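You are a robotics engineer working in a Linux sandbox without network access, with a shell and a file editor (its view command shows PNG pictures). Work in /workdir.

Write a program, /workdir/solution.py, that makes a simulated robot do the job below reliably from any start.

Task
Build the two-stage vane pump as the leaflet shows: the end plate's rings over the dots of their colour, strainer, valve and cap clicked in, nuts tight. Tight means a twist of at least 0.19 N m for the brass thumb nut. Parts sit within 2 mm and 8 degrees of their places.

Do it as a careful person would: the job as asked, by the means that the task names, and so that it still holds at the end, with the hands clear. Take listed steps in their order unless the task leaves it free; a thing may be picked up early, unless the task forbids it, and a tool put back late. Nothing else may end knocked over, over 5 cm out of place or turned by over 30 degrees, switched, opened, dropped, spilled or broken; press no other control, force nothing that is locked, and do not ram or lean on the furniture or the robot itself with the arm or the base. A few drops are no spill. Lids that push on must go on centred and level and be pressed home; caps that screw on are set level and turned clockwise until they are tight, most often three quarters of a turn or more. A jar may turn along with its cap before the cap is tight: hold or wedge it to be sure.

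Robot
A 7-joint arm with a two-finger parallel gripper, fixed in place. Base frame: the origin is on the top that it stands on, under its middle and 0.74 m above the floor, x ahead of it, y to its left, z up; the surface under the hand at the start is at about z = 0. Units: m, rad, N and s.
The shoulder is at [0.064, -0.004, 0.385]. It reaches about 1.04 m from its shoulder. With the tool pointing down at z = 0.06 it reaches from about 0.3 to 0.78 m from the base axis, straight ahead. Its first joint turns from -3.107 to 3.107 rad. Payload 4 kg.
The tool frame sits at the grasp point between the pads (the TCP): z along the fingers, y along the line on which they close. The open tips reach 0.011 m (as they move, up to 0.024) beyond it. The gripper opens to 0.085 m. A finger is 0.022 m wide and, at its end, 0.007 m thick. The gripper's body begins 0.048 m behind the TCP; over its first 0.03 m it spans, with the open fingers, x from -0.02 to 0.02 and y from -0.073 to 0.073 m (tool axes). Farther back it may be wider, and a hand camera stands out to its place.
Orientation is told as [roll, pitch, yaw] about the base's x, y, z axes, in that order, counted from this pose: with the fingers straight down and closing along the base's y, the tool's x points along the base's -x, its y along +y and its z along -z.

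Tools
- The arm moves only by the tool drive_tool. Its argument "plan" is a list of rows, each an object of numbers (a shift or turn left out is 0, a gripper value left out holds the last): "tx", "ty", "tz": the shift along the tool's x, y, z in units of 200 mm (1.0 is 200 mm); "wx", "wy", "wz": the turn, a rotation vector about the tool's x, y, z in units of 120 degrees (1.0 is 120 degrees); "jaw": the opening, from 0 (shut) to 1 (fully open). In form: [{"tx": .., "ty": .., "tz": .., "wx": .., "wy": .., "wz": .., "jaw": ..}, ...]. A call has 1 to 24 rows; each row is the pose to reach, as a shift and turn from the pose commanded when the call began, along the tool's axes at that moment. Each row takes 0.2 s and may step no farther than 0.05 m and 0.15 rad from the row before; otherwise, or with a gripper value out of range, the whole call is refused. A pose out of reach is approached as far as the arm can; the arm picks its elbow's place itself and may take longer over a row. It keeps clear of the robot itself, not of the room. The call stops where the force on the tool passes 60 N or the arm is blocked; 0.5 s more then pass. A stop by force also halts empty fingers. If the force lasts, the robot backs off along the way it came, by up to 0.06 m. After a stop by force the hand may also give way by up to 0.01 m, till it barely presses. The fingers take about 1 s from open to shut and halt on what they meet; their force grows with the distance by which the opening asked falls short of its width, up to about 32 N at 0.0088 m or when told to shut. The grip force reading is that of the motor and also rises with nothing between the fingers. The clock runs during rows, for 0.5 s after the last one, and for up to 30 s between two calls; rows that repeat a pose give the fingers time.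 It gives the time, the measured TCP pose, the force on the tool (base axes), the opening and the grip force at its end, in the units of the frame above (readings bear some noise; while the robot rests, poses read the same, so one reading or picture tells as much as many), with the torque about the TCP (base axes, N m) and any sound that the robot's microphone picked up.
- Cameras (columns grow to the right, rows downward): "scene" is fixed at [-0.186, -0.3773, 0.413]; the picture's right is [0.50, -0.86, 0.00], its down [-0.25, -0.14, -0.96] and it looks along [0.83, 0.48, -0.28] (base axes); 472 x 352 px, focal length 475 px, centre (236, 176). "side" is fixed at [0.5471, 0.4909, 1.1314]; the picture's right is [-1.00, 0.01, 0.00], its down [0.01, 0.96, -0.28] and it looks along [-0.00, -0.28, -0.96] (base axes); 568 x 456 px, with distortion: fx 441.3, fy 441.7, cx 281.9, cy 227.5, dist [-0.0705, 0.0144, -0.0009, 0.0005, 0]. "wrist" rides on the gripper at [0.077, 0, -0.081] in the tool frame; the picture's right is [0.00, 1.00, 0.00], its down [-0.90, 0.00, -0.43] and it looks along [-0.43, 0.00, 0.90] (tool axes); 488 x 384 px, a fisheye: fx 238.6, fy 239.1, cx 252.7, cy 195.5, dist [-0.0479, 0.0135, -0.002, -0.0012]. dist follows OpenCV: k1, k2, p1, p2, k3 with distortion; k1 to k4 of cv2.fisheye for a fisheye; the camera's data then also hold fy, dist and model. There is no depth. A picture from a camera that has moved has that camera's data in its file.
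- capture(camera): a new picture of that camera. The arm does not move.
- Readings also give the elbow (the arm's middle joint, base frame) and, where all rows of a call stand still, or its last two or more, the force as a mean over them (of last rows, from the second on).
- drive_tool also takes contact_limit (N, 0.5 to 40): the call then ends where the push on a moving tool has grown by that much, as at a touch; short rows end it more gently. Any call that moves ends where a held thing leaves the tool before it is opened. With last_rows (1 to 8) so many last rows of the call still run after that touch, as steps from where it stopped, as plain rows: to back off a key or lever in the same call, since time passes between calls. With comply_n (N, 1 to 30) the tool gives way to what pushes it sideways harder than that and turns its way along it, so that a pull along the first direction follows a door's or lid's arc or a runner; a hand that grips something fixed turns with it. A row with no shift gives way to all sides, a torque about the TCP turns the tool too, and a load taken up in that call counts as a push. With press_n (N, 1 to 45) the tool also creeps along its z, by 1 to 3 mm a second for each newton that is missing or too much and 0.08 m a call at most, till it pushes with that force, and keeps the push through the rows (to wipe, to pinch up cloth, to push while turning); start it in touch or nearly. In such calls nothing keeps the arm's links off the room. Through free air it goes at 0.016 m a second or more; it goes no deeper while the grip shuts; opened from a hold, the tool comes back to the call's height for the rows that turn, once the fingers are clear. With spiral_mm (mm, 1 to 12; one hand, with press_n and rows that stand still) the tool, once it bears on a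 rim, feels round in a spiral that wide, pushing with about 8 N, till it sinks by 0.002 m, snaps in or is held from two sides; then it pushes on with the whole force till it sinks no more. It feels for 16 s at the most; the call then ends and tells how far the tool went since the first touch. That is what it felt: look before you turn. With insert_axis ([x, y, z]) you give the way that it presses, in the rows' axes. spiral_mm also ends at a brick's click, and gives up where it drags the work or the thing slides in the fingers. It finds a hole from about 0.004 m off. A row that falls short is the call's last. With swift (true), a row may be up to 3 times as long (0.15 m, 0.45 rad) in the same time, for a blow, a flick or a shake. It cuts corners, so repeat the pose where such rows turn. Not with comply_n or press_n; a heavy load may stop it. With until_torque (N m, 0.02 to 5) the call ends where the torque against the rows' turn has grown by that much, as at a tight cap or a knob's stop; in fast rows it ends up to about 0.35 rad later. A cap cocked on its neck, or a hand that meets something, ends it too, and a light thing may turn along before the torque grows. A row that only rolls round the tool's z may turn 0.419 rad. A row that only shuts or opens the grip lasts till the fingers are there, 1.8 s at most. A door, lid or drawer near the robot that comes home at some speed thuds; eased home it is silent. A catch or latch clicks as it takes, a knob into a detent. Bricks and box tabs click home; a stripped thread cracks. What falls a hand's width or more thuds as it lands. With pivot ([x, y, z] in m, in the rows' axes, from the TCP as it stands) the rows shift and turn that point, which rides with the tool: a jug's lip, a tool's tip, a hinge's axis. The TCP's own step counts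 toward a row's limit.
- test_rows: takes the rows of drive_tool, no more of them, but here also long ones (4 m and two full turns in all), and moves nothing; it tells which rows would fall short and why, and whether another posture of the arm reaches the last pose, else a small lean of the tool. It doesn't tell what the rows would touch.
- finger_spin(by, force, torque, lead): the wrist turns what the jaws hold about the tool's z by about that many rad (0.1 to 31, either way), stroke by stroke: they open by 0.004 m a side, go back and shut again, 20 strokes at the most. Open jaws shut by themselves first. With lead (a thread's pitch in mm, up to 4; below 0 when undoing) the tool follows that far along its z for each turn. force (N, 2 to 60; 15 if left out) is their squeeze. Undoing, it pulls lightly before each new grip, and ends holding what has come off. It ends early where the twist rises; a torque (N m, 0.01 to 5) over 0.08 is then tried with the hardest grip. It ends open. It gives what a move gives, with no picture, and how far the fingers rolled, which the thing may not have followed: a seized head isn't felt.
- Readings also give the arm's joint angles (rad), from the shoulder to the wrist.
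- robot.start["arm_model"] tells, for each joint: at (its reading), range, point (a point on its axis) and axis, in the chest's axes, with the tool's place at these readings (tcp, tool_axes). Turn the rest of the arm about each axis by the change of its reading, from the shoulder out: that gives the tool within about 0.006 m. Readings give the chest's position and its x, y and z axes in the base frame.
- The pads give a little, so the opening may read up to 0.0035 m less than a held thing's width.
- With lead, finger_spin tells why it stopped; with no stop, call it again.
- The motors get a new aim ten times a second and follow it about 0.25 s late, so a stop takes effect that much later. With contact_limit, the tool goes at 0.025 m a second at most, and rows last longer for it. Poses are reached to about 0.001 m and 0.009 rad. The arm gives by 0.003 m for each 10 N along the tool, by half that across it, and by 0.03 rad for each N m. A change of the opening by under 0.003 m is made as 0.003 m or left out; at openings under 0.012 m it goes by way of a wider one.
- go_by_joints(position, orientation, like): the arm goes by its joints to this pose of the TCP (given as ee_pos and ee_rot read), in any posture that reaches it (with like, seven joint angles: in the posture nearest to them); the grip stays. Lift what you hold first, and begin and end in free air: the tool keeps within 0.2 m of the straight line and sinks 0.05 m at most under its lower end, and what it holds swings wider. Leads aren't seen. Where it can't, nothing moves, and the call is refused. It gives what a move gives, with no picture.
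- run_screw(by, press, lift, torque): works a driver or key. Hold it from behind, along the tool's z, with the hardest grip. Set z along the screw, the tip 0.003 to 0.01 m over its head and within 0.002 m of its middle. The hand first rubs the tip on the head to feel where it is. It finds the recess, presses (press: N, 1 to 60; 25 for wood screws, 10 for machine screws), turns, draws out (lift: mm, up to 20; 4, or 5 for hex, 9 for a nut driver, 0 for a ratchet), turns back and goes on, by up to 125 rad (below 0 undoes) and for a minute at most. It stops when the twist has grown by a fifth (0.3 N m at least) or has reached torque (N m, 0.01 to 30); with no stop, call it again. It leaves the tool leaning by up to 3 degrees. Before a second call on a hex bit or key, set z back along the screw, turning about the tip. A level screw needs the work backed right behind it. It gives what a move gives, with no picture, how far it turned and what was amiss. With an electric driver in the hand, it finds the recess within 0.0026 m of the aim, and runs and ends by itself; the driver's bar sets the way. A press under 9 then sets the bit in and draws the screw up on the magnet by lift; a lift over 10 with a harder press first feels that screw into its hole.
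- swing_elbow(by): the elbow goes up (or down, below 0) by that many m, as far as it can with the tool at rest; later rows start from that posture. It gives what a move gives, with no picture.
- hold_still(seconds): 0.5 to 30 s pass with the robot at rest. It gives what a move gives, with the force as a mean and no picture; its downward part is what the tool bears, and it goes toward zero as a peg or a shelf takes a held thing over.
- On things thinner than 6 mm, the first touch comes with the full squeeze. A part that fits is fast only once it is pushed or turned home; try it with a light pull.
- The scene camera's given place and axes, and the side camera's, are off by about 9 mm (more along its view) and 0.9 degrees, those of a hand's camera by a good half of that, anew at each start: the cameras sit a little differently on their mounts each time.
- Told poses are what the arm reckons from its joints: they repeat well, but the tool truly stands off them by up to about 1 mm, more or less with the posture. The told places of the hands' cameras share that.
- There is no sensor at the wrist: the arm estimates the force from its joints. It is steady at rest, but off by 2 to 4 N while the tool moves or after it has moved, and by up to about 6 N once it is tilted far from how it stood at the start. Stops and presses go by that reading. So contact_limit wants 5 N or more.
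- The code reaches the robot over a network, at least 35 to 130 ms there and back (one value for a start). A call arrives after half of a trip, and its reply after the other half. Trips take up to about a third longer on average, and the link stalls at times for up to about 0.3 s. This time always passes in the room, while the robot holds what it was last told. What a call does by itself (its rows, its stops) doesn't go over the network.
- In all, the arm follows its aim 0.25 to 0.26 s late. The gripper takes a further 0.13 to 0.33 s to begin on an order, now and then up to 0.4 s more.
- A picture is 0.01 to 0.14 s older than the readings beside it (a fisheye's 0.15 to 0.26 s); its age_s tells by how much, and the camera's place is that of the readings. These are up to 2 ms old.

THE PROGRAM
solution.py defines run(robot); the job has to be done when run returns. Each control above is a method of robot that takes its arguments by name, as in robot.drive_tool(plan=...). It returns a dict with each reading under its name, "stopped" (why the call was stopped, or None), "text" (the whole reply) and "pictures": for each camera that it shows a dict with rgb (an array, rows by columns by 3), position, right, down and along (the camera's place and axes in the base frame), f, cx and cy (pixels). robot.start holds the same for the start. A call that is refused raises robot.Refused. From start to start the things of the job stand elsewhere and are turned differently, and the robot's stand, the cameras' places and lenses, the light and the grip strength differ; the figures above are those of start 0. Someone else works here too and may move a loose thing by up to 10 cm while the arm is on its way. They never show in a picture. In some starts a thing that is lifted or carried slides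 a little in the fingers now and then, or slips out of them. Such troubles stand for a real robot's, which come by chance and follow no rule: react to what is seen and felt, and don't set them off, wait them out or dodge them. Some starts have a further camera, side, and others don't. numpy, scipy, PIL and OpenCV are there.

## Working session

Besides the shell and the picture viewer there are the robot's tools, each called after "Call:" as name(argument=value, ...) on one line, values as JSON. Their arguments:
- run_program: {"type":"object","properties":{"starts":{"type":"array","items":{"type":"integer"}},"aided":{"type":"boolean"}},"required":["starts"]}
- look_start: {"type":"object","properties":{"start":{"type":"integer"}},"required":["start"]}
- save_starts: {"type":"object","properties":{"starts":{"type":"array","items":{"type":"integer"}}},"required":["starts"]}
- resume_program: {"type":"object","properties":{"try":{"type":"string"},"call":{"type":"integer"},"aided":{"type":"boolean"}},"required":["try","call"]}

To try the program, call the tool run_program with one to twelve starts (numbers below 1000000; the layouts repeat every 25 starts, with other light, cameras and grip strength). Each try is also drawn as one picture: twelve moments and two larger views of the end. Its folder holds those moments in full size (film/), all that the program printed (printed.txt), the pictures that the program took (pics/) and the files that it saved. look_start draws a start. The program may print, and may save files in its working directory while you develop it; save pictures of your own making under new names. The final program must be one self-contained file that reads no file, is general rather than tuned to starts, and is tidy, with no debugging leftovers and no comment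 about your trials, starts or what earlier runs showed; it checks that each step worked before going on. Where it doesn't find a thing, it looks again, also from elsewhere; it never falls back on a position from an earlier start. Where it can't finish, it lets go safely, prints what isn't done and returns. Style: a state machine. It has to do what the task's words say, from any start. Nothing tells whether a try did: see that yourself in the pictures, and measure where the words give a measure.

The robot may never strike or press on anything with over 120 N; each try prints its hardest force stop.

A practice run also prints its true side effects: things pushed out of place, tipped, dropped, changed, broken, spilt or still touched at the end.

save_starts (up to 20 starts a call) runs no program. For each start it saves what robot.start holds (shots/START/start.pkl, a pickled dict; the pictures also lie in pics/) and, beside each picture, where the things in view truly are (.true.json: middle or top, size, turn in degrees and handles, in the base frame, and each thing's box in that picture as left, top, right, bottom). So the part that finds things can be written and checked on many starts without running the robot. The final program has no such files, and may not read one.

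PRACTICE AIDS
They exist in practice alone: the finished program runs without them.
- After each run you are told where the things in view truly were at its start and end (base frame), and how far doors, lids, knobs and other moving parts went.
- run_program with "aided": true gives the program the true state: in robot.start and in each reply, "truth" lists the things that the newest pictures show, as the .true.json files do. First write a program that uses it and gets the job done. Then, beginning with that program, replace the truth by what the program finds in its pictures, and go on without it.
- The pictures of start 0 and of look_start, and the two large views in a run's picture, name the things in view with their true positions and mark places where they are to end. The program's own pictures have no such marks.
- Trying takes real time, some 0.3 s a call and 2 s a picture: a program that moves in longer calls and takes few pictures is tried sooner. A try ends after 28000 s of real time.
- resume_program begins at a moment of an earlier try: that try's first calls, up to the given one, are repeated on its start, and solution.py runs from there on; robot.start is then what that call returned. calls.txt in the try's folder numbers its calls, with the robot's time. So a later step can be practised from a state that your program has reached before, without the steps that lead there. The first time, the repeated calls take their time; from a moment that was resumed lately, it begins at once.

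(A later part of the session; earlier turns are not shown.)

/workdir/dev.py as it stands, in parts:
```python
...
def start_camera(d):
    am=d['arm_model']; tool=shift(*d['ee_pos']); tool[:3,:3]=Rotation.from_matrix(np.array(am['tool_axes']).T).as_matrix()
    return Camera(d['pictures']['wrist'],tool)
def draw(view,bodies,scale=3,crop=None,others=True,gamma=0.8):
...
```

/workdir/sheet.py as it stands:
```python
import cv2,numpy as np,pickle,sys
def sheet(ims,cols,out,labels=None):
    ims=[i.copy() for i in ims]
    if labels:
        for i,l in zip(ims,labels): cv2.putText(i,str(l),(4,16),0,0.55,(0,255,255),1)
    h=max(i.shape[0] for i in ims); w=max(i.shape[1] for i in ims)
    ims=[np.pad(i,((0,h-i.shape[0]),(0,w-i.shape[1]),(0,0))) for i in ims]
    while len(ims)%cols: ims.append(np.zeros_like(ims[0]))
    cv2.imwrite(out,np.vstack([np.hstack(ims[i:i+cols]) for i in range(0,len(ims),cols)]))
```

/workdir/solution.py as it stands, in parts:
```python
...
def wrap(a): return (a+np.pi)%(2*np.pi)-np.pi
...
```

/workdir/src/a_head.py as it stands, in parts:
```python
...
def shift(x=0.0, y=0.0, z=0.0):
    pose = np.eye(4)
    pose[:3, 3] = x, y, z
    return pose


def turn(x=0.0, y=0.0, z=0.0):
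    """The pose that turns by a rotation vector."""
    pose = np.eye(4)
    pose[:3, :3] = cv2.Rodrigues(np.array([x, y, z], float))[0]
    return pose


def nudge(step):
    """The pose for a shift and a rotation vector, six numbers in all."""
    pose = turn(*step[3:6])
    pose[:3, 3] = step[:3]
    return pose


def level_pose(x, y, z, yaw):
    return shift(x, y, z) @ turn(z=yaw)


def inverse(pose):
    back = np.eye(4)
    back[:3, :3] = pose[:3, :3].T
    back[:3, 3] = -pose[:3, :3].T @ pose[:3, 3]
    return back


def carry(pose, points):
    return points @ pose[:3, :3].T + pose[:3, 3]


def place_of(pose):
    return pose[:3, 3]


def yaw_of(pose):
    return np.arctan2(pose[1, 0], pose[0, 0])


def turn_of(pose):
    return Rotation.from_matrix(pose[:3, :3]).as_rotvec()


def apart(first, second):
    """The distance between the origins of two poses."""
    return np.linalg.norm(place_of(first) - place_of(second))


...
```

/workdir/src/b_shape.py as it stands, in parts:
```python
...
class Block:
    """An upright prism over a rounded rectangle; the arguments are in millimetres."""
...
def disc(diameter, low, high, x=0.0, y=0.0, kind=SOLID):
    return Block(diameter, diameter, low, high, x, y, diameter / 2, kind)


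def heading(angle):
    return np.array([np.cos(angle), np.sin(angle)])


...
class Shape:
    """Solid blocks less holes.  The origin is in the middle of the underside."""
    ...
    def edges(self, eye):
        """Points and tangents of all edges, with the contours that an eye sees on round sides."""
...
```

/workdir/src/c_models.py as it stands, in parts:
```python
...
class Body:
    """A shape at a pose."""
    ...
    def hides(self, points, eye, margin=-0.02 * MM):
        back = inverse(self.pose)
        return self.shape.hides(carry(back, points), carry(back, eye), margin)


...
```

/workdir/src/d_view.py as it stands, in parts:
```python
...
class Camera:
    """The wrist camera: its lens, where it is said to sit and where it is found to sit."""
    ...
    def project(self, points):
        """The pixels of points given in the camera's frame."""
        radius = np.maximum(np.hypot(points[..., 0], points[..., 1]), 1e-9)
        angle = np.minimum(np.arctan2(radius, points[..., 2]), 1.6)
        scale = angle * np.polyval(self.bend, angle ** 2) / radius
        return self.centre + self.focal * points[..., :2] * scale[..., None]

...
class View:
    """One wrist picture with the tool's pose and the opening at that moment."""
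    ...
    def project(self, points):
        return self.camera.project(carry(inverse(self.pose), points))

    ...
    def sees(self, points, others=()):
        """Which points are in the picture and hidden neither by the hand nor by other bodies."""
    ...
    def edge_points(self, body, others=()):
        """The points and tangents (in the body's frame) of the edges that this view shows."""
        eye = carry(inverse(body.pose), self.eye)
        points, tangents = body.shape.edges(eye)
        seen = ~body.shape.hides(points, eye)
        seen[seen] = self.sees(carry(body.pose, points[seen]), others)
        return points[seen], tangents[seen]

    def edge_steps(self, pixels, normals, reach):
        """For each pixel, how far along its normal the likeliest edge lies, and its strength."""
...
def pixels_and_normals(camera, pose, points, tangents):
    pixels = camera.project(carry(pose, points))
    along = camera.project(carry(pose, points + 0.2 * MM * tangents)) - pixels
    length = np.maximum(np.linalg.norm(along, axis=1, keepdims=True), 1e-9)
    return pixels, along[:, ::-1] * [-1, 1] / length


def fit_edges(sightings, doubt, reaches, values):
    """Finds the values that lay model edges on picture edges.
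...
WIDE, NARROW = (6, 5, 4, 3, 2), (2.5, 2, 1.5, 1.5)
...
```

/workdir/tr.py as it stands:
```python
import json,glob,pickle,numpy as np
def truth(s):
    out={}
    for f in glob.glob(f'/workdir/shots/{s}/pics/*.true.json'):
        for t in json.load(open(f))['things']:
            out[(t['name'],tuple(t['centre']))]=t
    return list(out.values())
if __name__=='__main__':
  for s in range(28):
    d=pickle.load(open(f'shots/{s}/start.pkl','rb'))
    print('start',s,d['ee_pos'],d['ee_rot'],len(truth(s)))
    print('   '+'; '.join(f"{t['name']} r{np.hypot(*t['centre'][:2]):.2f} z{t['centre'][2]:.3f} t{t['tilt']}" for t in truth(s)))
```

View /workdir/v/a.png

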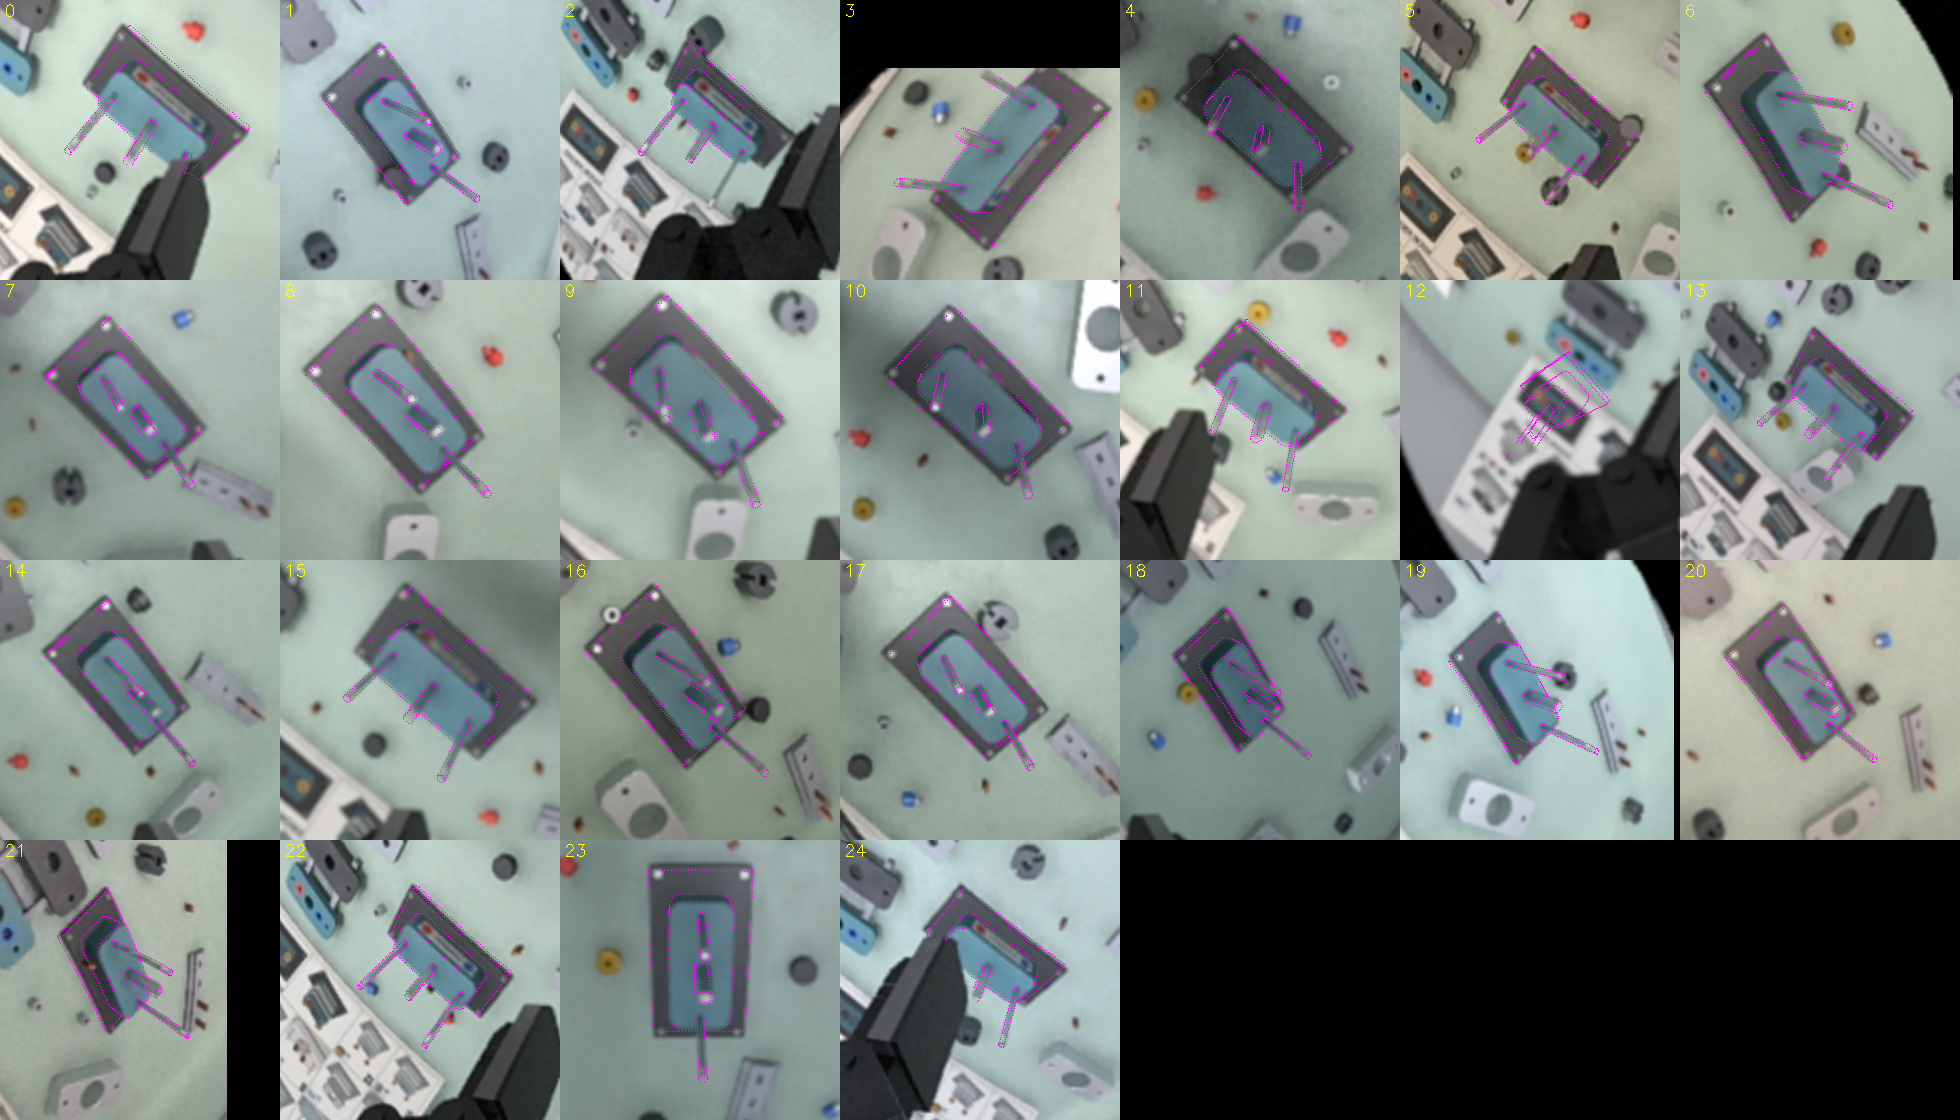

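```bash
cd /workdir; cat > src/g_arm.py <<'E'

# ---------------------------------------------------------------------------------------------
# The arm
# ---------------------------------------------------------------------------------------------

SHOULDER = np.array([0.06, 0.0, 0.385])
UPPER_ARM, FOREARM, WRIST_TO_TOOL = 0.4208, 0.3143, 0.3095
JOINT_LOW = np.array([-2.9, -2.1, -3.0, 0.22, -2.9, -1.95, -2.85])
JOINT_HIGH = np.array([2.9, 2.1, 3.0, 2.48, 2.9, 1.95, 2.85])
TOOL_DOWN = turn(y=np.pi)


def tool_pose(place, yaw, lean=0.0):
    """The tool with its camera on the side of the yaw; a lean points the fingers to that side."""
    return shift(*place) @ turn(z=yaw + np.pi) @ turn(y=lean) @ TOOL_DOWN


def bearing(place):
    return np.arctan2(place[1] - SHOULDER[1], place[0] - SHOULDER[0])


def outreach(place):
    return np.hypot(place[0] - SHOULDER[0], place[1] - SHOULDER[1])


def joints_for(tool, near=None):
    """Joint angles that reach a tool pose with the elbow up, or None."""
    wrist = carry(tool, -WRIST_TO_TOOL * UP) - SHOULDER
    bend = (wrist @ wrist - UPPER_ARM ** 2 - FOREARM ** 2) / (2 * UPPER_ARM * FOREARM)
    if abs(bend) > 1:
        return None
    swing, elbow = np.arctan2(wrist[1], wrist[0]), np.arccos(bend)
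    lift = (np.arctan2(np.hypot(*wrist[:2]), wrist[2])
            - np.arctan2(FOREARM * np.sin(elbow), UPPER_ARM + FOREARM * bend))
    rest = inverse(turn(z=swing) @ turn(y=lift + elbow)) @ tool @ turn(z=np.pi)
    roll, pitch = np.arctan2(rest[1, 2], rest[0, 2]), np.arccos(np.clip(rest[2, 2], -1, 1))
    spin = yaw_of(turn(y=-pitch) @ turn(z=-roll) @ rest)
    choices = [np.array([swing, lift, 0, elbow, wrap(flip - roll), side * pitch, wrap(flip - spin)])
               for flip, side in ((0, 1), (np.pi, -1))]
    choices = [q for q in choices if np.all(q > JOINT_LOW) and np.all(q < JOINT_HIGH)]
    near = np.zeros(7) if near is None else near
    return min(choices, key=lambda q: np.abs(q - near)[4::2] @ [1, 0.5], default=None)


def arm_at(joints):
    """The elbow's place, the wrist's place and the tool's pose at some joint angles."""
    elbow = (shift(*SHOULDER) @ turn(z=joints[0]) @ turn(y=joints[1]) @ turn(z=-joints[2])
             @ shift(z=UPPER_ARM))
    wrist = elbow @ turn(y=joints[3]) @ turn(z=-joints[4]) @ shift(z=FOREARM)
    tool = wrist @ turn(y=joints[5]) @ turn(z=np.pi - joints[6]) @ shift(z=WRIST_TO_TOOL)
    return place_of(elbow), place_of(wrist), tool


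def between(start, end, pace=40 * MM, least=1):
    """Poses along the straight line after a start up to an end, at most a pace apart."""
    way, angles = place_of(end) - place_of(start), turn_of(inverse(start) @ end)
    count = int(max(least, np.ceil(np.linalg.norm(way) / pace),
                    np.ceil(np.linalg.norm(angles) / min(0.13, 10 * pace))))
    return [shift(*way * k / count) @ start @ turn(*angles * k / count)
            for k in range(1, count + 1)]


class Arm:
    """The robot's controls in terms of poses."""

    def __init__(self, robot):
        self.robot = robot
        self.note(robot.start)
        self.aim = self.tool
        tool = shift(*robot.start["ee_pos"])
        axes = np.array(robot.start["arm_model"]["tool_axes"]).T
        tool[:3, :3] = Rotation.from_matrix(axes).as_matrix()
        self.camera = Camera(robot.start["pictures"]["wrist"], tool)

    def note(self, reply):
        self.reply = reply
        self.tool = shift(*reply["ee_pos"])
        self.tool[:3, :3] = Rotation.from_euler("xyz", reply["ee_rot"]).as_matrix()
        self.tool = self.tool @ TOOL_DOWN
        self.gap = reply["finger_gap"]
        self.force = np.array(reply["ft_force"])
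        self.joints = np.array(reply["joint angles"])

    def drive(self, poses, gap=None, **options):
        """Runs through poses; returns whether it got through without a stop."""
        for first in range(0, len(poses), 24):
            rows = []
            for pose in poses[first:first + 24]:
                step = inverse(self.aim) @ pose
                numbers = np.concatenate([place_of(step) / 0.2, turn_of(step) / (120 * DEG)])
                rows.append(dict(zip(("tx", "ty", "tz", "wx", "wy", "wz"), numbers.tolist())))
                if gap is not None:
                    rows[-1]["jaw"] = float(np.clip(gap / FULL_GAP, 0, 1))
            self.note(self.robot.drive_tool(plan=rows, **options))
            self.aim = pose
            if self.reply["stopped"] or "press_n" in options:
                self.aim = self.tool
            if self.reply["stopped"]:
                return False
        return True

    def line(self, pose, pace=40 * MM, gap=None, **options):
        return self.drive(between(self.aim, pose, pace), gap, **options)

    def wait(self, rows=2, gap=None):
        self.drive([self.aim] * rows, gap)

    def by_joints(self, pose, joints):
        angles = Rotation.from_matrix((pose @ inverse(TOOL_DOWN))[:3, :3]).as_euler("xyz")
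        self.note(self.robot.go_by_joints(position=place_of(pose).tolist(),
                                          orientation=angles.tolist(), like=joints.tolist()))
        self.aim = self.tool

    def look(self):
        self.wait()
        picture = self.robot.capture(camera="wrist")["pictures"]["wrist"]
        return View(self.camera, picture, self.gap)

E
cat > mk.py <<'E'
import glob,sys
# usage: mk.py [extra files]  -> solution.py
src=''.join(open(f).read() for f in sorted(glob.glob('/workdir/src/[a-w]_*.py')))
for f in sys.argv[1:]: src+='\n'+open(f).read()
open('/workdir/solution.py','w').write(src.rstrip()+'\n')
E
python3 - <<'E'
import json
b=json.load(open('/workdir/bases.json')); b['12']=[0.556,0.2,-2.356]; json.dump(b,open('/workdir/bases.json','w'))
import pickle
tab={tuple(pickle.load(open(f'/workdir/shots/{s}/start.pkl','rb'))['ee_pos']):b[str(s)] for s in range(25)}
open('/workdir/x_collect.py','w').write(f'TAB={tab}\n'+'''
import pickle
def run(robot):
    arm=Arm(robot); x,y,yaw=TAB[tuple(robot.start['ee_pos'])]; B=level_pose(x,y,0,yaw)
    data=dict(start={k:v for k,v in robot.start.items()},views=[])
    log=open('log.txt','w')
    def aimed(target,dist,yaw,lean):
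        T=tool_pose((0,0,0),yaw,lean); C=T@arm.camera.mount
        return shift(*(target-place_of(C)-dist*C[:3,2]))@T
    def go(T,name):
        q=joints_for(T,cur[0])
        if q is None: print('no ik',name,file=log); return False
        n=int(np.ceil(np.abs(q-cur[0]).max()/0.1))+1
        path=[arm_at(cur[0]+(q-cur[0])*k/n)[2] for k in range(1,n+1)]
        rows=[];last=arm.aim
        for p in path: rows+=between(last,p); last=p
        ok=arm.drive(rows); cur[0]=q
        arm.wait()
        print(name,ok,np.round(arm.joints-q,2),np.round(place_of(inverse(T)@arm.tool)/MM,1),np.round(turn_of(inverse(T)@arm.tool),3),arm.reply['stopped'],file=log)
        o=robot.capture(camera='wrist')
        data['views'].append(dict(name=name,pic=o['pictures']['wrist'],gap=arm.gap,joints=arm.joints,truth=o['truth']))
        return True
    az=bearing((x,y))
    p=SHOULDER*[1,1,0]+np.append(0.38*heading(az),0.33)
    T=tool_pose(p,az); q=joints_for(T); arm.by_joints(T,q); cur=[q]
    go(T,'high')
    c=carry(B,UP*0.05)
    for k,(dy,lean,dist) in enumerate([(0,0,.23),(0.9,0,.25),(1.57,-0.45,.24),(2.2,0,.23),(0,0.45,.25),(-0.9,0,.23),(-1.57,0.0,.25),(-2.6,0,.23)]):
        go(aimed(c,dist,yaw+np.pi+dy,lean),f'cal{k}')
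    for k,(u,v) in enumerate([(0.15,-0.17),(0.35,-0.12),(0.35,0.1),(0.15,0.1),(-0.05,0.12),(-0.22,0.12),(-0.38,0.2),(-0.4,-0.02),(-0.36,-0.2),(-0.2,-0.17),(-0.03,-0.17)]):
        t=carry(B,np.array([u,v,0]))
        for lean in (0.25,0.45,0.65,0.85,0,-0.2,-0.4):
            T=aimed(t,0.29,bearing(t),lean)
            if joints_for(T) is not None and outreach(place_of(T))>0.25: go(T,f'sur{k}'); break
    pickle.dump(data,open('data.pkl','wb'))
''')
E
python3 mk.py x_collect.py; python3 -c "
from dev import *
d=pickle.load(open('shots/0/start.pkl','rb')); print(arm_at(np.array(d['joint angles'])))
T=tool_pose((0.5,0.2,0.1),0.7,0.3); print(T.round(2), joints_for(T), np.abs(arm_at(joints_for(T))[2]-T).max())
"
```

```text
(array([0.20176035, 0.13828809, 0.75628567]), array([0.37524874, 0.36565514, 0.62593808]), array([[-9.99997332e-01, -2.14919906e-03,  8.46954263e-04,
         3.75510876e-01],
       [-2.14744407e-03,  9.99995557e-01,  2.06760128e-03,
         3.66295061e-01],
       [-8.51394186e-04,  2.06577697e-03, -9.99997504e-01,
         3.16438852e-01],
       [ 0.00000000e+00,  0.00000000e+00,  0.00000000e+00,
         1.00000000e+00]]))
[[ 0.73  0.64  0.23  0.5 ]
 [ 0.62 -0.76  0.19  0.2 ]
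 [ 0.3   0.   -0.96  0.1 ]
 [ 0.    0.    0.    1.  ]] [ 0.3642341   0.75623133  0.          2.0370341  -0.99061749  0.11668712
  1.30928949] 7.666412801808909e-16
```

Call:
run_program(starts=[0,1,5,13,20,23], aided=true)

```text
start 0: the program ran to its end; ended at 81 s after 59 calls; force stops 0; side effects: none; picture: runs/007_start0/film.png
truly, at the start (base frame, m): tall stator middle [0.772, 0.382, 0.015], turned 166.0 degrees; tall rotor middle [0.649, 0.14, 0.015], turned -121.0 degrees; tall vane middle [0.63, 0.384, 0.023], turned -111.0 degrees; tall vane middle [0.619, 0.356, 0.023], turned -111.0 degrees; middle plate middle [0.381, 0.013, 0.016], turned -124.0 degrees; short stator middle [0.909, 0.308, 0.009], turned 86.0 degrees; short rotor middle [0.617, 0.498, 0.009], turned 35.0 degrees; short vane middle [0.463, 0.371, 0.009], turned -9.0 degrees; end plate middle [0.456, -0.038, 0.017], turned -124.0 degrees; steel spacer middle [0.476, -0.25, 0.008], turned -95.0 degrees; steel spacer middle [0.645, 0.045, 0.008], turned 15.0 degrees; inlet strainer middle [0.388, -0.135, 0.009], turned 44.0 degrees; exhaust valve middle [0.438, 0.219, 0.009], turned -119.0 degrees; shaft cap middle [0.61, 0.078, 0.009], turned -180.0 degrees; brass thumb nut middle [0.347, 0.188, 0.007], turned 131.0 degrees; brass thumb nut middle [0.263, 0.135, 0.007], turned 18.0 degrees
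truly, at the end (base frame, m): tall stator middle [0.772, 0.382, 0.015], turned 166.0 degrees; tall rotor middle [0.649, 0.14, 0.015], turned -121.0 degrees; tall vane middle [0.63, 0.384, 0.023], turned -111.0 degrees; tall vane middle [0.619, 0.356, 0.023], turned -111.0 degrees; middle plate middle [0.381, 0.013, 0.016], turned -124.0 degrees; short stator middle [0.909, 0.308, 0.009], turned 86.0 degrees; short rotor middle [0.617, 0.498, 0.009], turned 35.0 degrees; short vane middle [0.463, 0.371, 0.009], turned -9.0 degrees; end plate middle [0.456, -0.038, 0.017], turned -124.0 degrees; steel spacer middle [0.476, -0.25, 0.008], turned -95.0 degrees; steel spacer middle [0.645, 0.045, 0.008], turned 15.0 degrees; inlet strainer middle [0.388, -0.135, 0.009], turned 44.0 degrees; exhaust valve middle [0.438, 0.219, 0.009], turned -119.0 degrees; shaft cap middle [0.61, 0.078, 0.009], turned -180.0 degrees; brass thumb nut middle [0.347, 0.188, 0.007], turned 131.0 degrees; brass thumb nut middle [0.263, 0.135, 0.007], turned 18.0 degrees

start 1: the program ran to its end; ended at 87 s after 60 calls; force stops 0; side effects: none; picture: runs/007_start1/film.png
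truly, at the start (base frame, m): tall stator middle [0.64, 0.544, 0.015], turned 0.0 degrees; tall rotor middle [0.631, 0.126, 0.015], turned 123.0 degrees; tall vane middle [0.691, 0.379, 0.023], turned -152.0 degrees; middle plate middle [0.37, 0.07, 0.016], turned -141.0 degrees; short stator middle [0.851, 0.354, 0.009], turned 108.0 degrees; short rotor middle [0.511, 0.35, 0.009], turned -31.0 degrees; end plate middle [0.427, 0.001, 0.017], turned -141.0 degrees; steel spacer middle [0.427, 0.288, 0.008], turned -58.0 degrees; steel spacer middle [0.569, 0.145, 0.008], turned 97.0 degrees; inlet strainer middle [0.48, -0.118, 0.009], turned -126.0 degrees; exhaust valve middle [0.21, 0.004, 0.009], turned -160.0 degrees; shaft cap middle [0.541, 0.199, 0.017], turned -78.0 degrees; brass thumb nut middle [0.298, -0.094, 0.007], turned -60.0 degrees; brass thumb nut middle [0.266, -0.034, 0.007], turned -113.0 degrees; plate rest middle [0.398, 0.036, 0.006], turned -141.0 degrees; pump leaflet middle [0.733, 0.003, 0.133], turned -133.0 degrees
truly, at the end (base frame, m): tall stator middle [0.64, 0.544, 0.015], turned 0.0 degrees; tall rotor middle [0.631, 0.126, 0.015], turned 123.0 degrees; tall vane middle [0.691, 0.379, 0.023], turned -152.0 degrees; tall vane middle [0.665, 0.365, 0.023], turned -152.0 degrees; middle plate middle [0.37, 0.07, 0.016], turned -141.0 degrees; short stator middle [0.851, 0.354, 0.009], turned 108.0 degrees; short rotor middle [0.511, 0.35, 0.009], turned -31.0 degrees; short vane middle [0.582, 0.07, 0.009], turned -165.0 degrees; short vane middle [0.704, 0.32, 0.009], turned -123.0 degrees; end plate middle [0.427, 0.001, 0.017], turned -141.0 degrees; steel spacer middle [0.427, 0.288, 0.008], turned -58.0 degrees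; steel spacer middle [0.569, 0.145, 0.008], turned 97.0 degrees; inlet strainer middle [0.48, -0.118, 0.009], turned -126.0 degrees; exhaust valve middle [0.21, 0.004, 0.009], turned -160.0 degrees; shaft cap middle [0.541, 0.199, 0.017], turned -78.0 degrees; brass thumb nut middle [0.298, -0.094, 0.007], turned -60.0 degrees

start 5: the program ran to its end; ended at 83 s after 60 calls; force stops 0; side effects: none; picture: runs/007_start5/film.png
truly, at the start (base frame, m): tall stator middle [0.635, 0.199, 0.015], turned -29.0 degrees; tall rotor middle [0.275, 0.233, 0.015], turned 172.0 degrees; middle plate middle [0.324, -0.067, 0.016], turned -132.0 degrees; short stator middle [0.475, 0.43, 0.009], turned 73.0 degrees; short rotor middle [0.547, 0.064, 0.009], turned 15.0 degrees; end plate middle [0.391, -0.127, 0.017], turned -132.0 degrees; steel spacer middle [0.525, -0.106, 0.008], turned 69.0 degrees; steel spacer middle [0.216, -0.112, 0.008], turned 148.0 degrees; inlet strainer middle [0.337, -0.323, 0.009], turned 17.0 degrees; exhaust valve middle [0.338, 0.137, 0.009], turned -110.0 degrees; shaft cap middle [0.46, 0.186, 0.01], turned -80.0 degrees; brass thumb nut middle [0.493, 0.032, 0.007], turned 130.0 degrees; brass thumb nut middle [0.168, -0.156, 0.007], turned 17.0 degrees; vane holder middle [0.412, 0.277, 0.007], turned -129.0 degrees
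truly, at the end (base frame, m): tall stator middle [0.635, 0.199, 0.015], turned -29.0 degrees; tall rotor middle [0.275, 0.233, 0.015], turned 172.0 degrees; tall vane middle [0.44, 0.312, 0.023], turned -129.0 degrees; tall vane middle [0.422, 0.289, 0.023], turned -129.0 degrees; middle plate middle [0.324, -0.067, 0.016], turned -132.0 degrees; short stator middle [0.475, 0.43, 0.009], turned 73.0 degrees; short rotor middle [0.547, 0.064, 0.009], turned 15.0 degrees; short vane middle [0.599, 0.139, 0.009], turned -166.0 degrees; short vane middle [0.767, 0.173, 0.009], turned -121.0 degrees; end plate middle [0.391, -0.127, 0.017], turned -132.0 degrees; steel spacer middle [0.525, -0.106, 0.008], turned 69.0 degrees; steel spacer middle [0.216, -0.112, 0.008], turned 148.0 degrees; inlet strainer middle [0.337, -0.323, 0.009], turned 17.0 degrees; exhaust valve middle [0.338, 0.137, 0.009], turned -110.0 degrees; shaft cap middle [0.46, 0.186, 0.01], turned -80.0 degrees; brass thumb nut middle [0.493, 0.032, 0.007], turned 130.0 degrees

start 13: the program ran to its end; ended at 84 s after 60 calls; force stops 0; side effects: none; picture: runs/007_start13/film.png
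truly, at the start (base frame, m): tall stator middle [0.563, 0.039, 0.015], turned 119.0 degrees; tall rotor middle [0.307, 0.196, 0.015], turned 59.0 degrees; tall vane middle [0.514, 0.316, 0.023], turned -140.0 degrees; tall vane middle [0.491, 0.297, 0.023], turned -140.0 degrees; middle plate middle [0.367, -0.064, 0.016], turned -137.0 degrees; short stator middle [0.755, 0.273, 0.009], turned -45.0 degrees; short rotor middle [0.33, 0.115, 0.009], turned 161.0 degrees; short vane middle [0.607, 0.186, 0.009], turned -73.0 degrees; short vane middle [0.559, 0.255, 0.009], turned -63.0 degrees; end plate middle [0.429, -0.129, 0.017], turned -137.0 degrees; steel spacer middle [0.321, -0.174, 0.008], turned 111.0 degrees; steel spacer middle [0.26, 0.066, 0.008], turned -135.0 degrees; inlet strainer middle [0.347, 0.01, 0.009], turned -51.0 degrees; exhaust valve middle [0.149, -0.075, 0.009], turned 93.0 degrees; shaft cap middle [0.441, -0.005, 0.013], turned -133.0 degrees; brass thumb nut middle [0.487, -0.015, 0.007], turned 39.0 degrees
truly, at the end (base frame, m): tall stator middle [0.563, 0.039, 0.015], turned 119.0 degrees; tall rotor middle [0.307, 0.196, 0.015], turned 59.0 degrees; tall vane middle [0.514, 0.316, 0.023], turned -140.0 degrees; tall vane middle [0.491, 0.297, 0.023], turned -140.0 degrees; middle plate middle [0.367, -0.064, 0.016], turned -137.0 degrees; short stator middle [0.755, 0.273, 0.009], turned -45.0 degrees; short rotor middle [0.33, 0.115, 0.009], turned 161.0 degrees; short vane middle [0.607, 0.186, 0.009], turned -73.0 degrees; short vane middle [0.559, 0.255, 0.009], turned -63.0 degrees; end plate middle [0.429, -0.129, 0.017], turned -137.0 degrees; steel spacer middle [0.321, -0.174, 0.008], turned 111.0 degrees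; steel spacer middle [0.26, 0.066, 0.008], turned -135.0 degrees; inlet strainer middle [0.347, 0.01, 0.009], turned -51.0 degrees; exhaust valve middle [0.149, -0.075, 0.009], turned 93.0 degrees; shaft cap middle [0.441, -0.005, 0.013], turned -133.0 degrees; brass thumb nut middle [0.487, -0.015, 0.007], turned 39.0 degrees

start 20: the program ran to its end; ended at 86 s after 60 calls; force stops 0; side effects: none; picture: runs/007_start20/film.png
truly, at the start (base frame, m): tall stator middle [0.812, 0.322, 0.015], turned -106.0 degrees; tall rotor middle [0.663, 0.12, 0.015], turned 141.0 degrees; tall vane middle [0.595, 0.444, 0.023], turned -149.0 degrees; tall vane middle [0.569, 0.428, 0.023], turned -149.0 degrees; middle plate middle [0.369, 0.062, 0.016], turned -140.0 degrees; short stator middle [0.657, 0.312, 0.009], turned 126.0 degrees; short rotor middle [0.718, 0.455, 0.009], turned -176.0 degrees; short vane middle [0.575, 0.091, 0.009], turned 68.0 degrees; short vane middle [0.385, 0.234, 0.009], turned -155.0 degrees; end plate middle [0.427, -0.007, 0.017], turned -140.0 degrees; steel spacer middle [0.213, 0.153, 0.008], turned -35.0 degrees; steel spacer middle [0.212, 0.211, 0.008], turned -7.0 degrees; inlet strainer middle [0.421, 0.314, 0.009], turned -71.0 degrees; exhaust valve middle [0.303, -0.099, 0.009], turned 64.0 degrees; shaft cap middle [0.488, 0.304, 0.013], turned -136.0 degrees; brass thumb nut middle [0.496, -0.15, 0.007], turned 47.0 degrees
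truly, at the end (base frame, m): tall stator middle [0.812, 0.322, 0.015], turned -106.0 degrees; tall rotor middle [0.663, 0.12, 0.015], turned 141.0 degrees; tall vane middle [0.595, 0.444, 0.023], turned -149.0 degrees; tall vane middle [0.569, 0.428, 0.023], turned -149.0 degrees; middle plate middle [0.369, 0.062, 0.016], turned -140.0 degrees; short stator middle [0.657, 0.312, 0.009], turned 126.0 degrees; short rotor middle [0.718, 0.455, 0.009], turned -176.0 degrees; short vane middle [0.575, 0.091, 0.009], turned 68.0 degrees; short vane middle [0.385, 0.234, 0.009], turned -155.0 degrees; end plate middle [0.427, -0.007, 0.017], turned -140.0 degrees; steel spacer middle [0.213, 0.153, 0.008], turned -35.0 degrees; steel spacer middle [0.212, 0.211, 0.008], turned -7.0 degrees; inlet strainer middle [0.421, 0.314, 0.009], turned -71.0 degrees; exhaust valve middle [0.303, -0.099, 0.009], turned 64.0 degrees; shaft cap middle [0.488, 0.304, 0.013], turned -136.0 degrees; brass thumb nut middle [0.496, -0.15, 0.007], turned 47.0 degrees

start 23: the program ran to its end; ended at 80 s after 62 calls; force stops 0; side effects: none; picture: runs/007_start23/film.png
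truly, at the start (base frame, m): tall stator middle [0.891, -0.249, 0.015], turned 24.0 degrees; tall rotor middle [0.74, -0.3, 0.015], turned -50.0 degrees; tall vane middle [0.76, -0.203, 0.023], turned 170.0 degrees; tall vane middle [0.73, -0.198, 0.023], turned 170.0 degrees; middle plate middle [0.324, -0.262, 0.016], turned 170.0 degrees; short stator middle [0.793, -0.526, 0.009], turned -59.0 degrees; short rotor middle [0.586, -0.076, 0.009], turned 51.0 degrees; short vane middle [0.438, -0.223, 0.009], turned 122.0 degrees; end plate middle [0.309, -0.351, 0.017], turned 170.0 degrees; steel spacer middle [0.201, -0.257, 0.008], turned 108.0 degrees; steel spacer middle [0.263, -0.111, 0.008], turned -74.0 degrees; inlet strainer middle [0.718, -0.097, 0.009], turned 128.0 degrees; exhaust valve middle [0.453, -0.369, 0.009], turned -128.0 degrees; shaft cap middle [0.551, -0.154, 0.009], turned -151.0 degrees; brass thumb nut middle [0.544, -0.334, 0.007], turned 138.0 degrees; brass thumb nut middle [0.243, -0.175, 0.007], turned 91.0 degrees
truly, at the end (base frame, m): tall stator middle [0.891, -0.249, 0.015], turned 24.0 degrees; tall rotor middle [0.74, -0.3, 0.015], turned -50.0 degrees; tall vane middle [0.76, -0.203, 0.023], turned 170.0 degrees; tall vane middle [0.73, -0.198, 0.023], turned 170.0 degrees; middle plate middle [0.324, -0.262, 0.016], turned 170.0 degrees; short stator middle [0.793, -0.526, 0.009], turned -59.0 degrees; short rotor middle [0.586, -0.076, 0.009], turned 51.0 degrees; short vane middle [0.897, -0.442, 0.009], turned -3.0 degrees; short vane middle [0.438, -0.223, 0.009], turned 122.0 degrees; end plate middle [0.309, -0.351, 0.017], turned 170.0 degrees; steel spacer middle [0.201, -0.257, 0.008], turned 108.0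 degrees; steel spacer middle [0.263, -0.111, 0.008], turned -74.0 degrees; inlet strainer middle [0.718, -0.097, 0.009], turned 128.0 degrees; exhaust valve middle [0.453, -0.369, 0.009], turned -128.0 degrees; shaft cap middle [0.551, -0.154, 0.009], turned -151.0 degrees; brass thumb nut middle [0.544, -0.334, 0.007], turned 138.0 degrees
```

```bash
cd /workdir; ls runs; cat runs/*_start13/log.txt
```

```text
003_start1
004_start0
005_start0
006_start0
007_start0
007_start1
007_start13
007_start20
007_start23
007_start5
high True [-0.    0.    0.   -0.01 -0.    0.01  0.  ] [ 0.5  0.5 -0.1] [ 0.    -0.005  0.006] None
cal0 True [-0.08  0.   -0.11 -0.    0.11  0.   -0.1 ] [-0.7  0.3 -0.3] [-0.001 -0.003  0.003] None
cal1 True [-0.28  0.04 -0.38 -0.01  0.32  0.03 -0.3 ] [-1.2 -0.   0.6] [-0.002 -0.002  0.006] None
cal2 True [-0.09  0.01 -0.12 -0.01  0.06  0.06 -0.06] [-0.1 -0.3  0.8] [ 0.004 -0.003  0.004] None
cal3 True [-0.48  0.11 -0.68 -0.02  0.62  0.12 -0.61] [ 0.3 -0.8 -0.2] [0.007 0.004 0.001] None
cal4 True [-0.53  0.11 -0.69 -0.02  1.18 -0.32 -1.17] [-0.5  0.6  0.1] [-0.004 -0.002  0.004] None
cal5 True [ 0.17  0.01  0.25  0.   -0.22  0.02  0.21] [0.5 0.9 0.4] [-0.002 -0.003  0.   ] None
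cal6 True [ 0.31  0.02  0.44  0.01 -0.35  0.04  0.34] [0.9 0.6 0.9] [0.    0.    0.001] None
cal7 True [ 0.5   0.08  0.72  0.02 -0.62  0.12  0.62] [ 0.6 -0.   0.3] [ 0.    -0.002  0.004] None
sur0 True [ 0.04 -0.    0.06  0.   -0.03  0.    0.04] [-0.1  0.6 -0. ] [-0.003 -0.003  0.002] None
sur2 True [ 0.3   0.01  0.41  0.01 -0.34  0.03  0.35] [-0.3  1.5 -1.3] [-0.005  0.003  0.001] None
sur3 True [ 0.13 -0.    0.17  0.   -0.33  0.01  0.33] [ 0.2  1.1 -0.5] [-0.009  0.    -0.   ] None
sur4 True [ 0.14  0.    0.2   0.   -0.26  0.02  0.23] [-0.5  1.1  0.3] [-0.006 -0.004  0.003] None
sur5 True [ 0.1   0.    0.19  0.01 -0.22  0.01  0.15] [-0.3  1.7  0.6] [-0.003 -0.001  0.002] None
sur6 True [ 0.07  0.    0.18  0.   -0.23  0.02  0.12] [-0.8  2.1  0.9] [-0.007 -0.003  0.002] None
sur7 True [ 0.05  0.    0.18 -0.   -0.19  0.01  0.07] [-0.5  1.7  1.6] [-0.002 -0.004  0.006] None
sur8 True [ 0.06  0.    0.16  0.   -0.17  0.01  0.1 ] [-0.7  1.4  2. ] [ 0.001 -0.004  0.007] None
sur9 True [ 0.08  0.    0.13 -0.   -0.17  0.01  0.15] [-0.2  0.9  1.1] [-0.004 -0.006 -0.001] None
sur10 True [ 0.06  0.    0.08  0.   -0.17  0.    0.18] [-0.2  0.7  0.6] [-0.002 -0.002 -0.003] None
```

```bash
cd /workdir; cat >> dev.py <<'E'
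import json
BASES=json.load(open('/workdir/bases.json'))
def load(s,run='007'):
    d=pickle.load(open(f'/workdir/runs/{run}_start{s}/data.pkl','rb')); cam=start_camera(d['start'])
    vs={}
    for x in d['views']:
        v=View(cam,x['pic'],x['gap']); v.name=x['name']; v.joints=x['joints']; vs[x['name']]=v
    tr={}
    for x in d['views']:
        for t in x.get('truth') or []: tr[(t['name'],tuple(t['centre']))]=t
    return cam,vs,list(tr.values())
def dimfit(obs,make,dims,sig,reaches=(3,2,2,1.5,1.5),pose_sig=(3,3,3,1,1,1),others=()):
    """obs: list of [view, pose]; each gets its own pose correction. dims: dict"""
    keys=[k for k in dims if sig.get(k,0)>0]; dims=dict(dims); d0=dict(dims)
    ps=np.array(pose_sig)*np.repeat([MM,DEG],3); acc=np.zeros((len(obs),6))
    for reach in reaches:
        S=make(**dims); Sd=[make(**{**dims,k:dims[k]+1e-3}) for k in keys]
        J=[];r=[];w=[]
        for i,(v,T) in enumerate(obs):
            eye=carry(inverse(T),v.eye); P,t=S.edges(eye); seen=~S.hides(P,eye); seen[seen]=v.sees(carry(T,P[seen]),others)
            C=inverse(v.pose)@T; px,n=pixels_and_normals(v.camera,C,P[seen],t[seen]); st,g=v.edge_steps(px,n,reach)
            Ji=np.zeros((len(px),len(keys)+6*len(obs)))
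            for j,s in enumerate(Sd):
                Q=s.edges(eye)[0]
                if len(Q)==len(P): Ji[:,j]=((v.camera.project(carry(C,Q[seen]))-px)*n).sum(1)*1e3*sig[keys[j]]
            for j in range(6): Ji[:,len(keys)+6*i+j]=((v.camera.project(carry(C@nudge(np.eye(6)[j]*ps[j]*1e-3),P[seen]))-px)*n).sum(1)*1e3
            J.append(Ji);r.append(st);w.append(g)
        J=np.vstack(J);r=np.hstack(r);w=np.hstack(w); x=np.zeros(J.shape[1]); cur=np.r_[[(dims[k]-d0[k])/sig[k] for k in keys],acc.ravel()]
        for c in np.array([.8,.5,.35,.3])*reach:
            W=w/(1+((r-J@x)/c)**2)**2; H=J.T@(J*W[:,None])+np.eye(len(x)); x=np.linalg.solve(H,J.T@(W*r)-cur)
        for j,k in enumerate(keys): dims[k]+=x[j]*sig[k]
        for i,o in enumerate(obs):
            dx=x[len(keys)+6*i:][:6]; acc[i]+=dx; o[1]=o[1]@nudge(dx*ps)
    sup=(w*np.exp(-.5*((r-J@x)/.6)**2)).mean()
    return dims,sup
E
cat >> src/d_view.py <<'E'

def calibrate(base, views, rounds=((8, 6, 5), WIDE, NARROW)):
    """Finds the camera's true mount, and the base's place, from views all round the base."""
    camera = views[0].camera
    doubt = np.array([6 * MM] * 3 + [DEG] * 3 + [10 * MM, 10 * MM, MM, 0.1 * DEG, 0.1 * DEG, 3 * DEG])
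    first, values = base.pose, np.zeros(12)

    def placing(view):
        return lambda x: (inverse(view.tool @ camera.told_mount @ nudge(x[:6]))
                          @ first @ nudge(x[6:]))

    for reaches in rounds:
        sightings = [(view, *view.edge_points(base), placing(view)) for view in views]
        fit = fit_edges(sightings, doubt, reaches, values)
        values = fit.values
        camera.mount, base.pose = camera.told_mount @ nudge(values[:6]), first @ nudge(values[6:])
    return fit

E
cat > t4.py <<'E'
from dev import *
np.set_printoptions(precision=2,suppress=True,linewidth=200)
def make(fl,fw,fh,bl,bw,bh,bc,sl,sw,sh,x1,x2,d1,d2,th,sx,sy):
    return Shape(Block(fl,fw,0,fh),Block(bl,bw,fh,bh,corner=bc),Block(sl,sw,bh,sh,sx,sy),disc(d1,bh,th,x1),disc(d2,bh,th,x2),step=3.01)
D=dict(fl=156,fw=90,fh=8,bl=116,bw=54,bh=40,bc=12,sl=8,sw=11,sh=98,x1=-46,x2=46,d1=6,d2=6,th=134,sx=0,sy=0)
sig={k:2 for k in D}; sig['bl']=0;sig['fh']=0.01; sig['th']=5
for s in (0,1,5,13,20,23):
    cam,vs,tr=load(s); cal=[v for k,v in vs.items() if k.startswith('cal')]
    B=Body('base',level_pose(*BASES[str(s)][:2],0,BASES[str(s)][2]))
    f=calibrate(B,cal); print(s,'cal',f.values/np.repeat([MM,DEG,MM,DEG],3),round(f.support,2))
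    obs=[[v,B.pose.copy()] for v in cal]
    d,sup=dimfit(obs,make,D,sig,reaches=(5,4,3,2,2,1.5,1.5)); print({k:round(float(x),2) for k,x in d.items()},round(sup,2))
    if s==0: sheet([draw(v,[Body('b',T,make(**d))],2,115) for v,T in obs],4,'v/a.png')
E
python3 t4.py
```

```text
0 cal [ -3.44   1.52 -10.84  -0.08   0.47   0.07   1.34   9.28  -0.47   0.05  -0.04  -0.63] 0.59
{'fl': 170.3, 'fw': 89.99, 'fh': 8.0, 'bl': 116.0, 'bw': 53.19, 'bh': 38.4, 'bc': 12.26, 'sl': 8.09, 'sw': 10.92, 'sh': 94.86, 'x1': -46.23, 'x2': 46.14, 'd1': 5.66, 'd2': 5.52, 'th': 131.65, 'sx': 0.05, 'sy': -2.64} 0.79
1 cal [ 0.7   0.94  0.62 -0.15  0.37  0.6   0.52 -1.88  0.61  0.   -0.15 -0.41] 0.42
{'fl': 159.01, 'fw': 89.36, 'fh': 8.0, 'bl': 116.0, 'bw': 52.61, 'bh': 39.31, 'bc': 6.57, 'sl': 0.86, 'sw': 10.2, 'sh': 97.92, 'x1': -46.53, 'x2': 47.05, 'd1': 5.45, 'd2': 5.19, 'th': 134.89, 'sx': -1.68, 'sy': -3.1} 0.55
5 cal [ 2.46  2.46 -0.4   0.77 -0.08  0.45 -0.37 -3.1  -1.28  0.02 -0.02 -0.87] 0.6
{'fl': 156.15, 'fw': 90.7, 'fh': 8.0, 'bl': 116.0, 'bw': 53.5, 'bh': 39.16, 'bc': 12.03, 'sl': 8.23, 'sw': 10.96, 'sh': 95.83, 'x1': -46.47, 'x2': 46.28, 'd1': 5.79, 'd2': 5.87, 'th': 132.8, 'sx': -0.07, 'sy': -2.59} 0.71
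13 cal [10.67 -6.93  3.61 -1.23 -2.48  1.94 -2.67  7.56 -3.1  -0.01 -0.02 -2.87] 0.29
{'fl': 166.83, 'fw': 88.32, 'fh': 8.0, 'bl': 116.0, 'bw': 52.8, 'bh': 36.76, 'bc': 13.45, 'sl': 8.21, 'sw': 10.47, 'sh': 99.35, 'x1': -45.38, 'x2': 45.46, 'd1': 5.16, 'd2': 5.58, 'th': 133.81, 'sx': -0.58, 'sy': -1.19} 0.57
20 cal [-1.87  2.94 -6.78  0.25 -0.24 -0.73  4.31  0.81 -0.97 -0.   -0.01  0.35] 0.58
{'fl': 162.31, 'fw': 90.3, 'fh': 8.0, 'bl': 116.0, 'bw': 53.41, 'bh': 38.87, 'bc': 12.28, 'sl': 7.96, 'sw': 10.96, 'sh': 95.93, 'x1': -46.44, 'x2': 46.22, 'd1': 5.54, 'd2': 5.61, 'th': 132.55, 'sx': -0.18, 'sy': -2.55} 0.7
23 cal [ 0.19 -0.92 -3.62  0.3   0.33 -0.64  0.65 -1.54 -1.33 -0.06  0.01  0.6 ] 0.58
{'fl': 170.32, 'fw': 90.05, 'fh': 8.0, 'bl': 116.0, 'bw': 53.28, 'bh': 38.35, 'bc': 12.06, 'sl': 7.93, 'sw': 10.95, 'sh': 95.62, 'x1': -46.34, 'x2': 46.14, 'd1': 5.53, 'd2': 5.5, 'th': 131.9, 'sx': -0.07, 'sy': -2.7} 0.79
```

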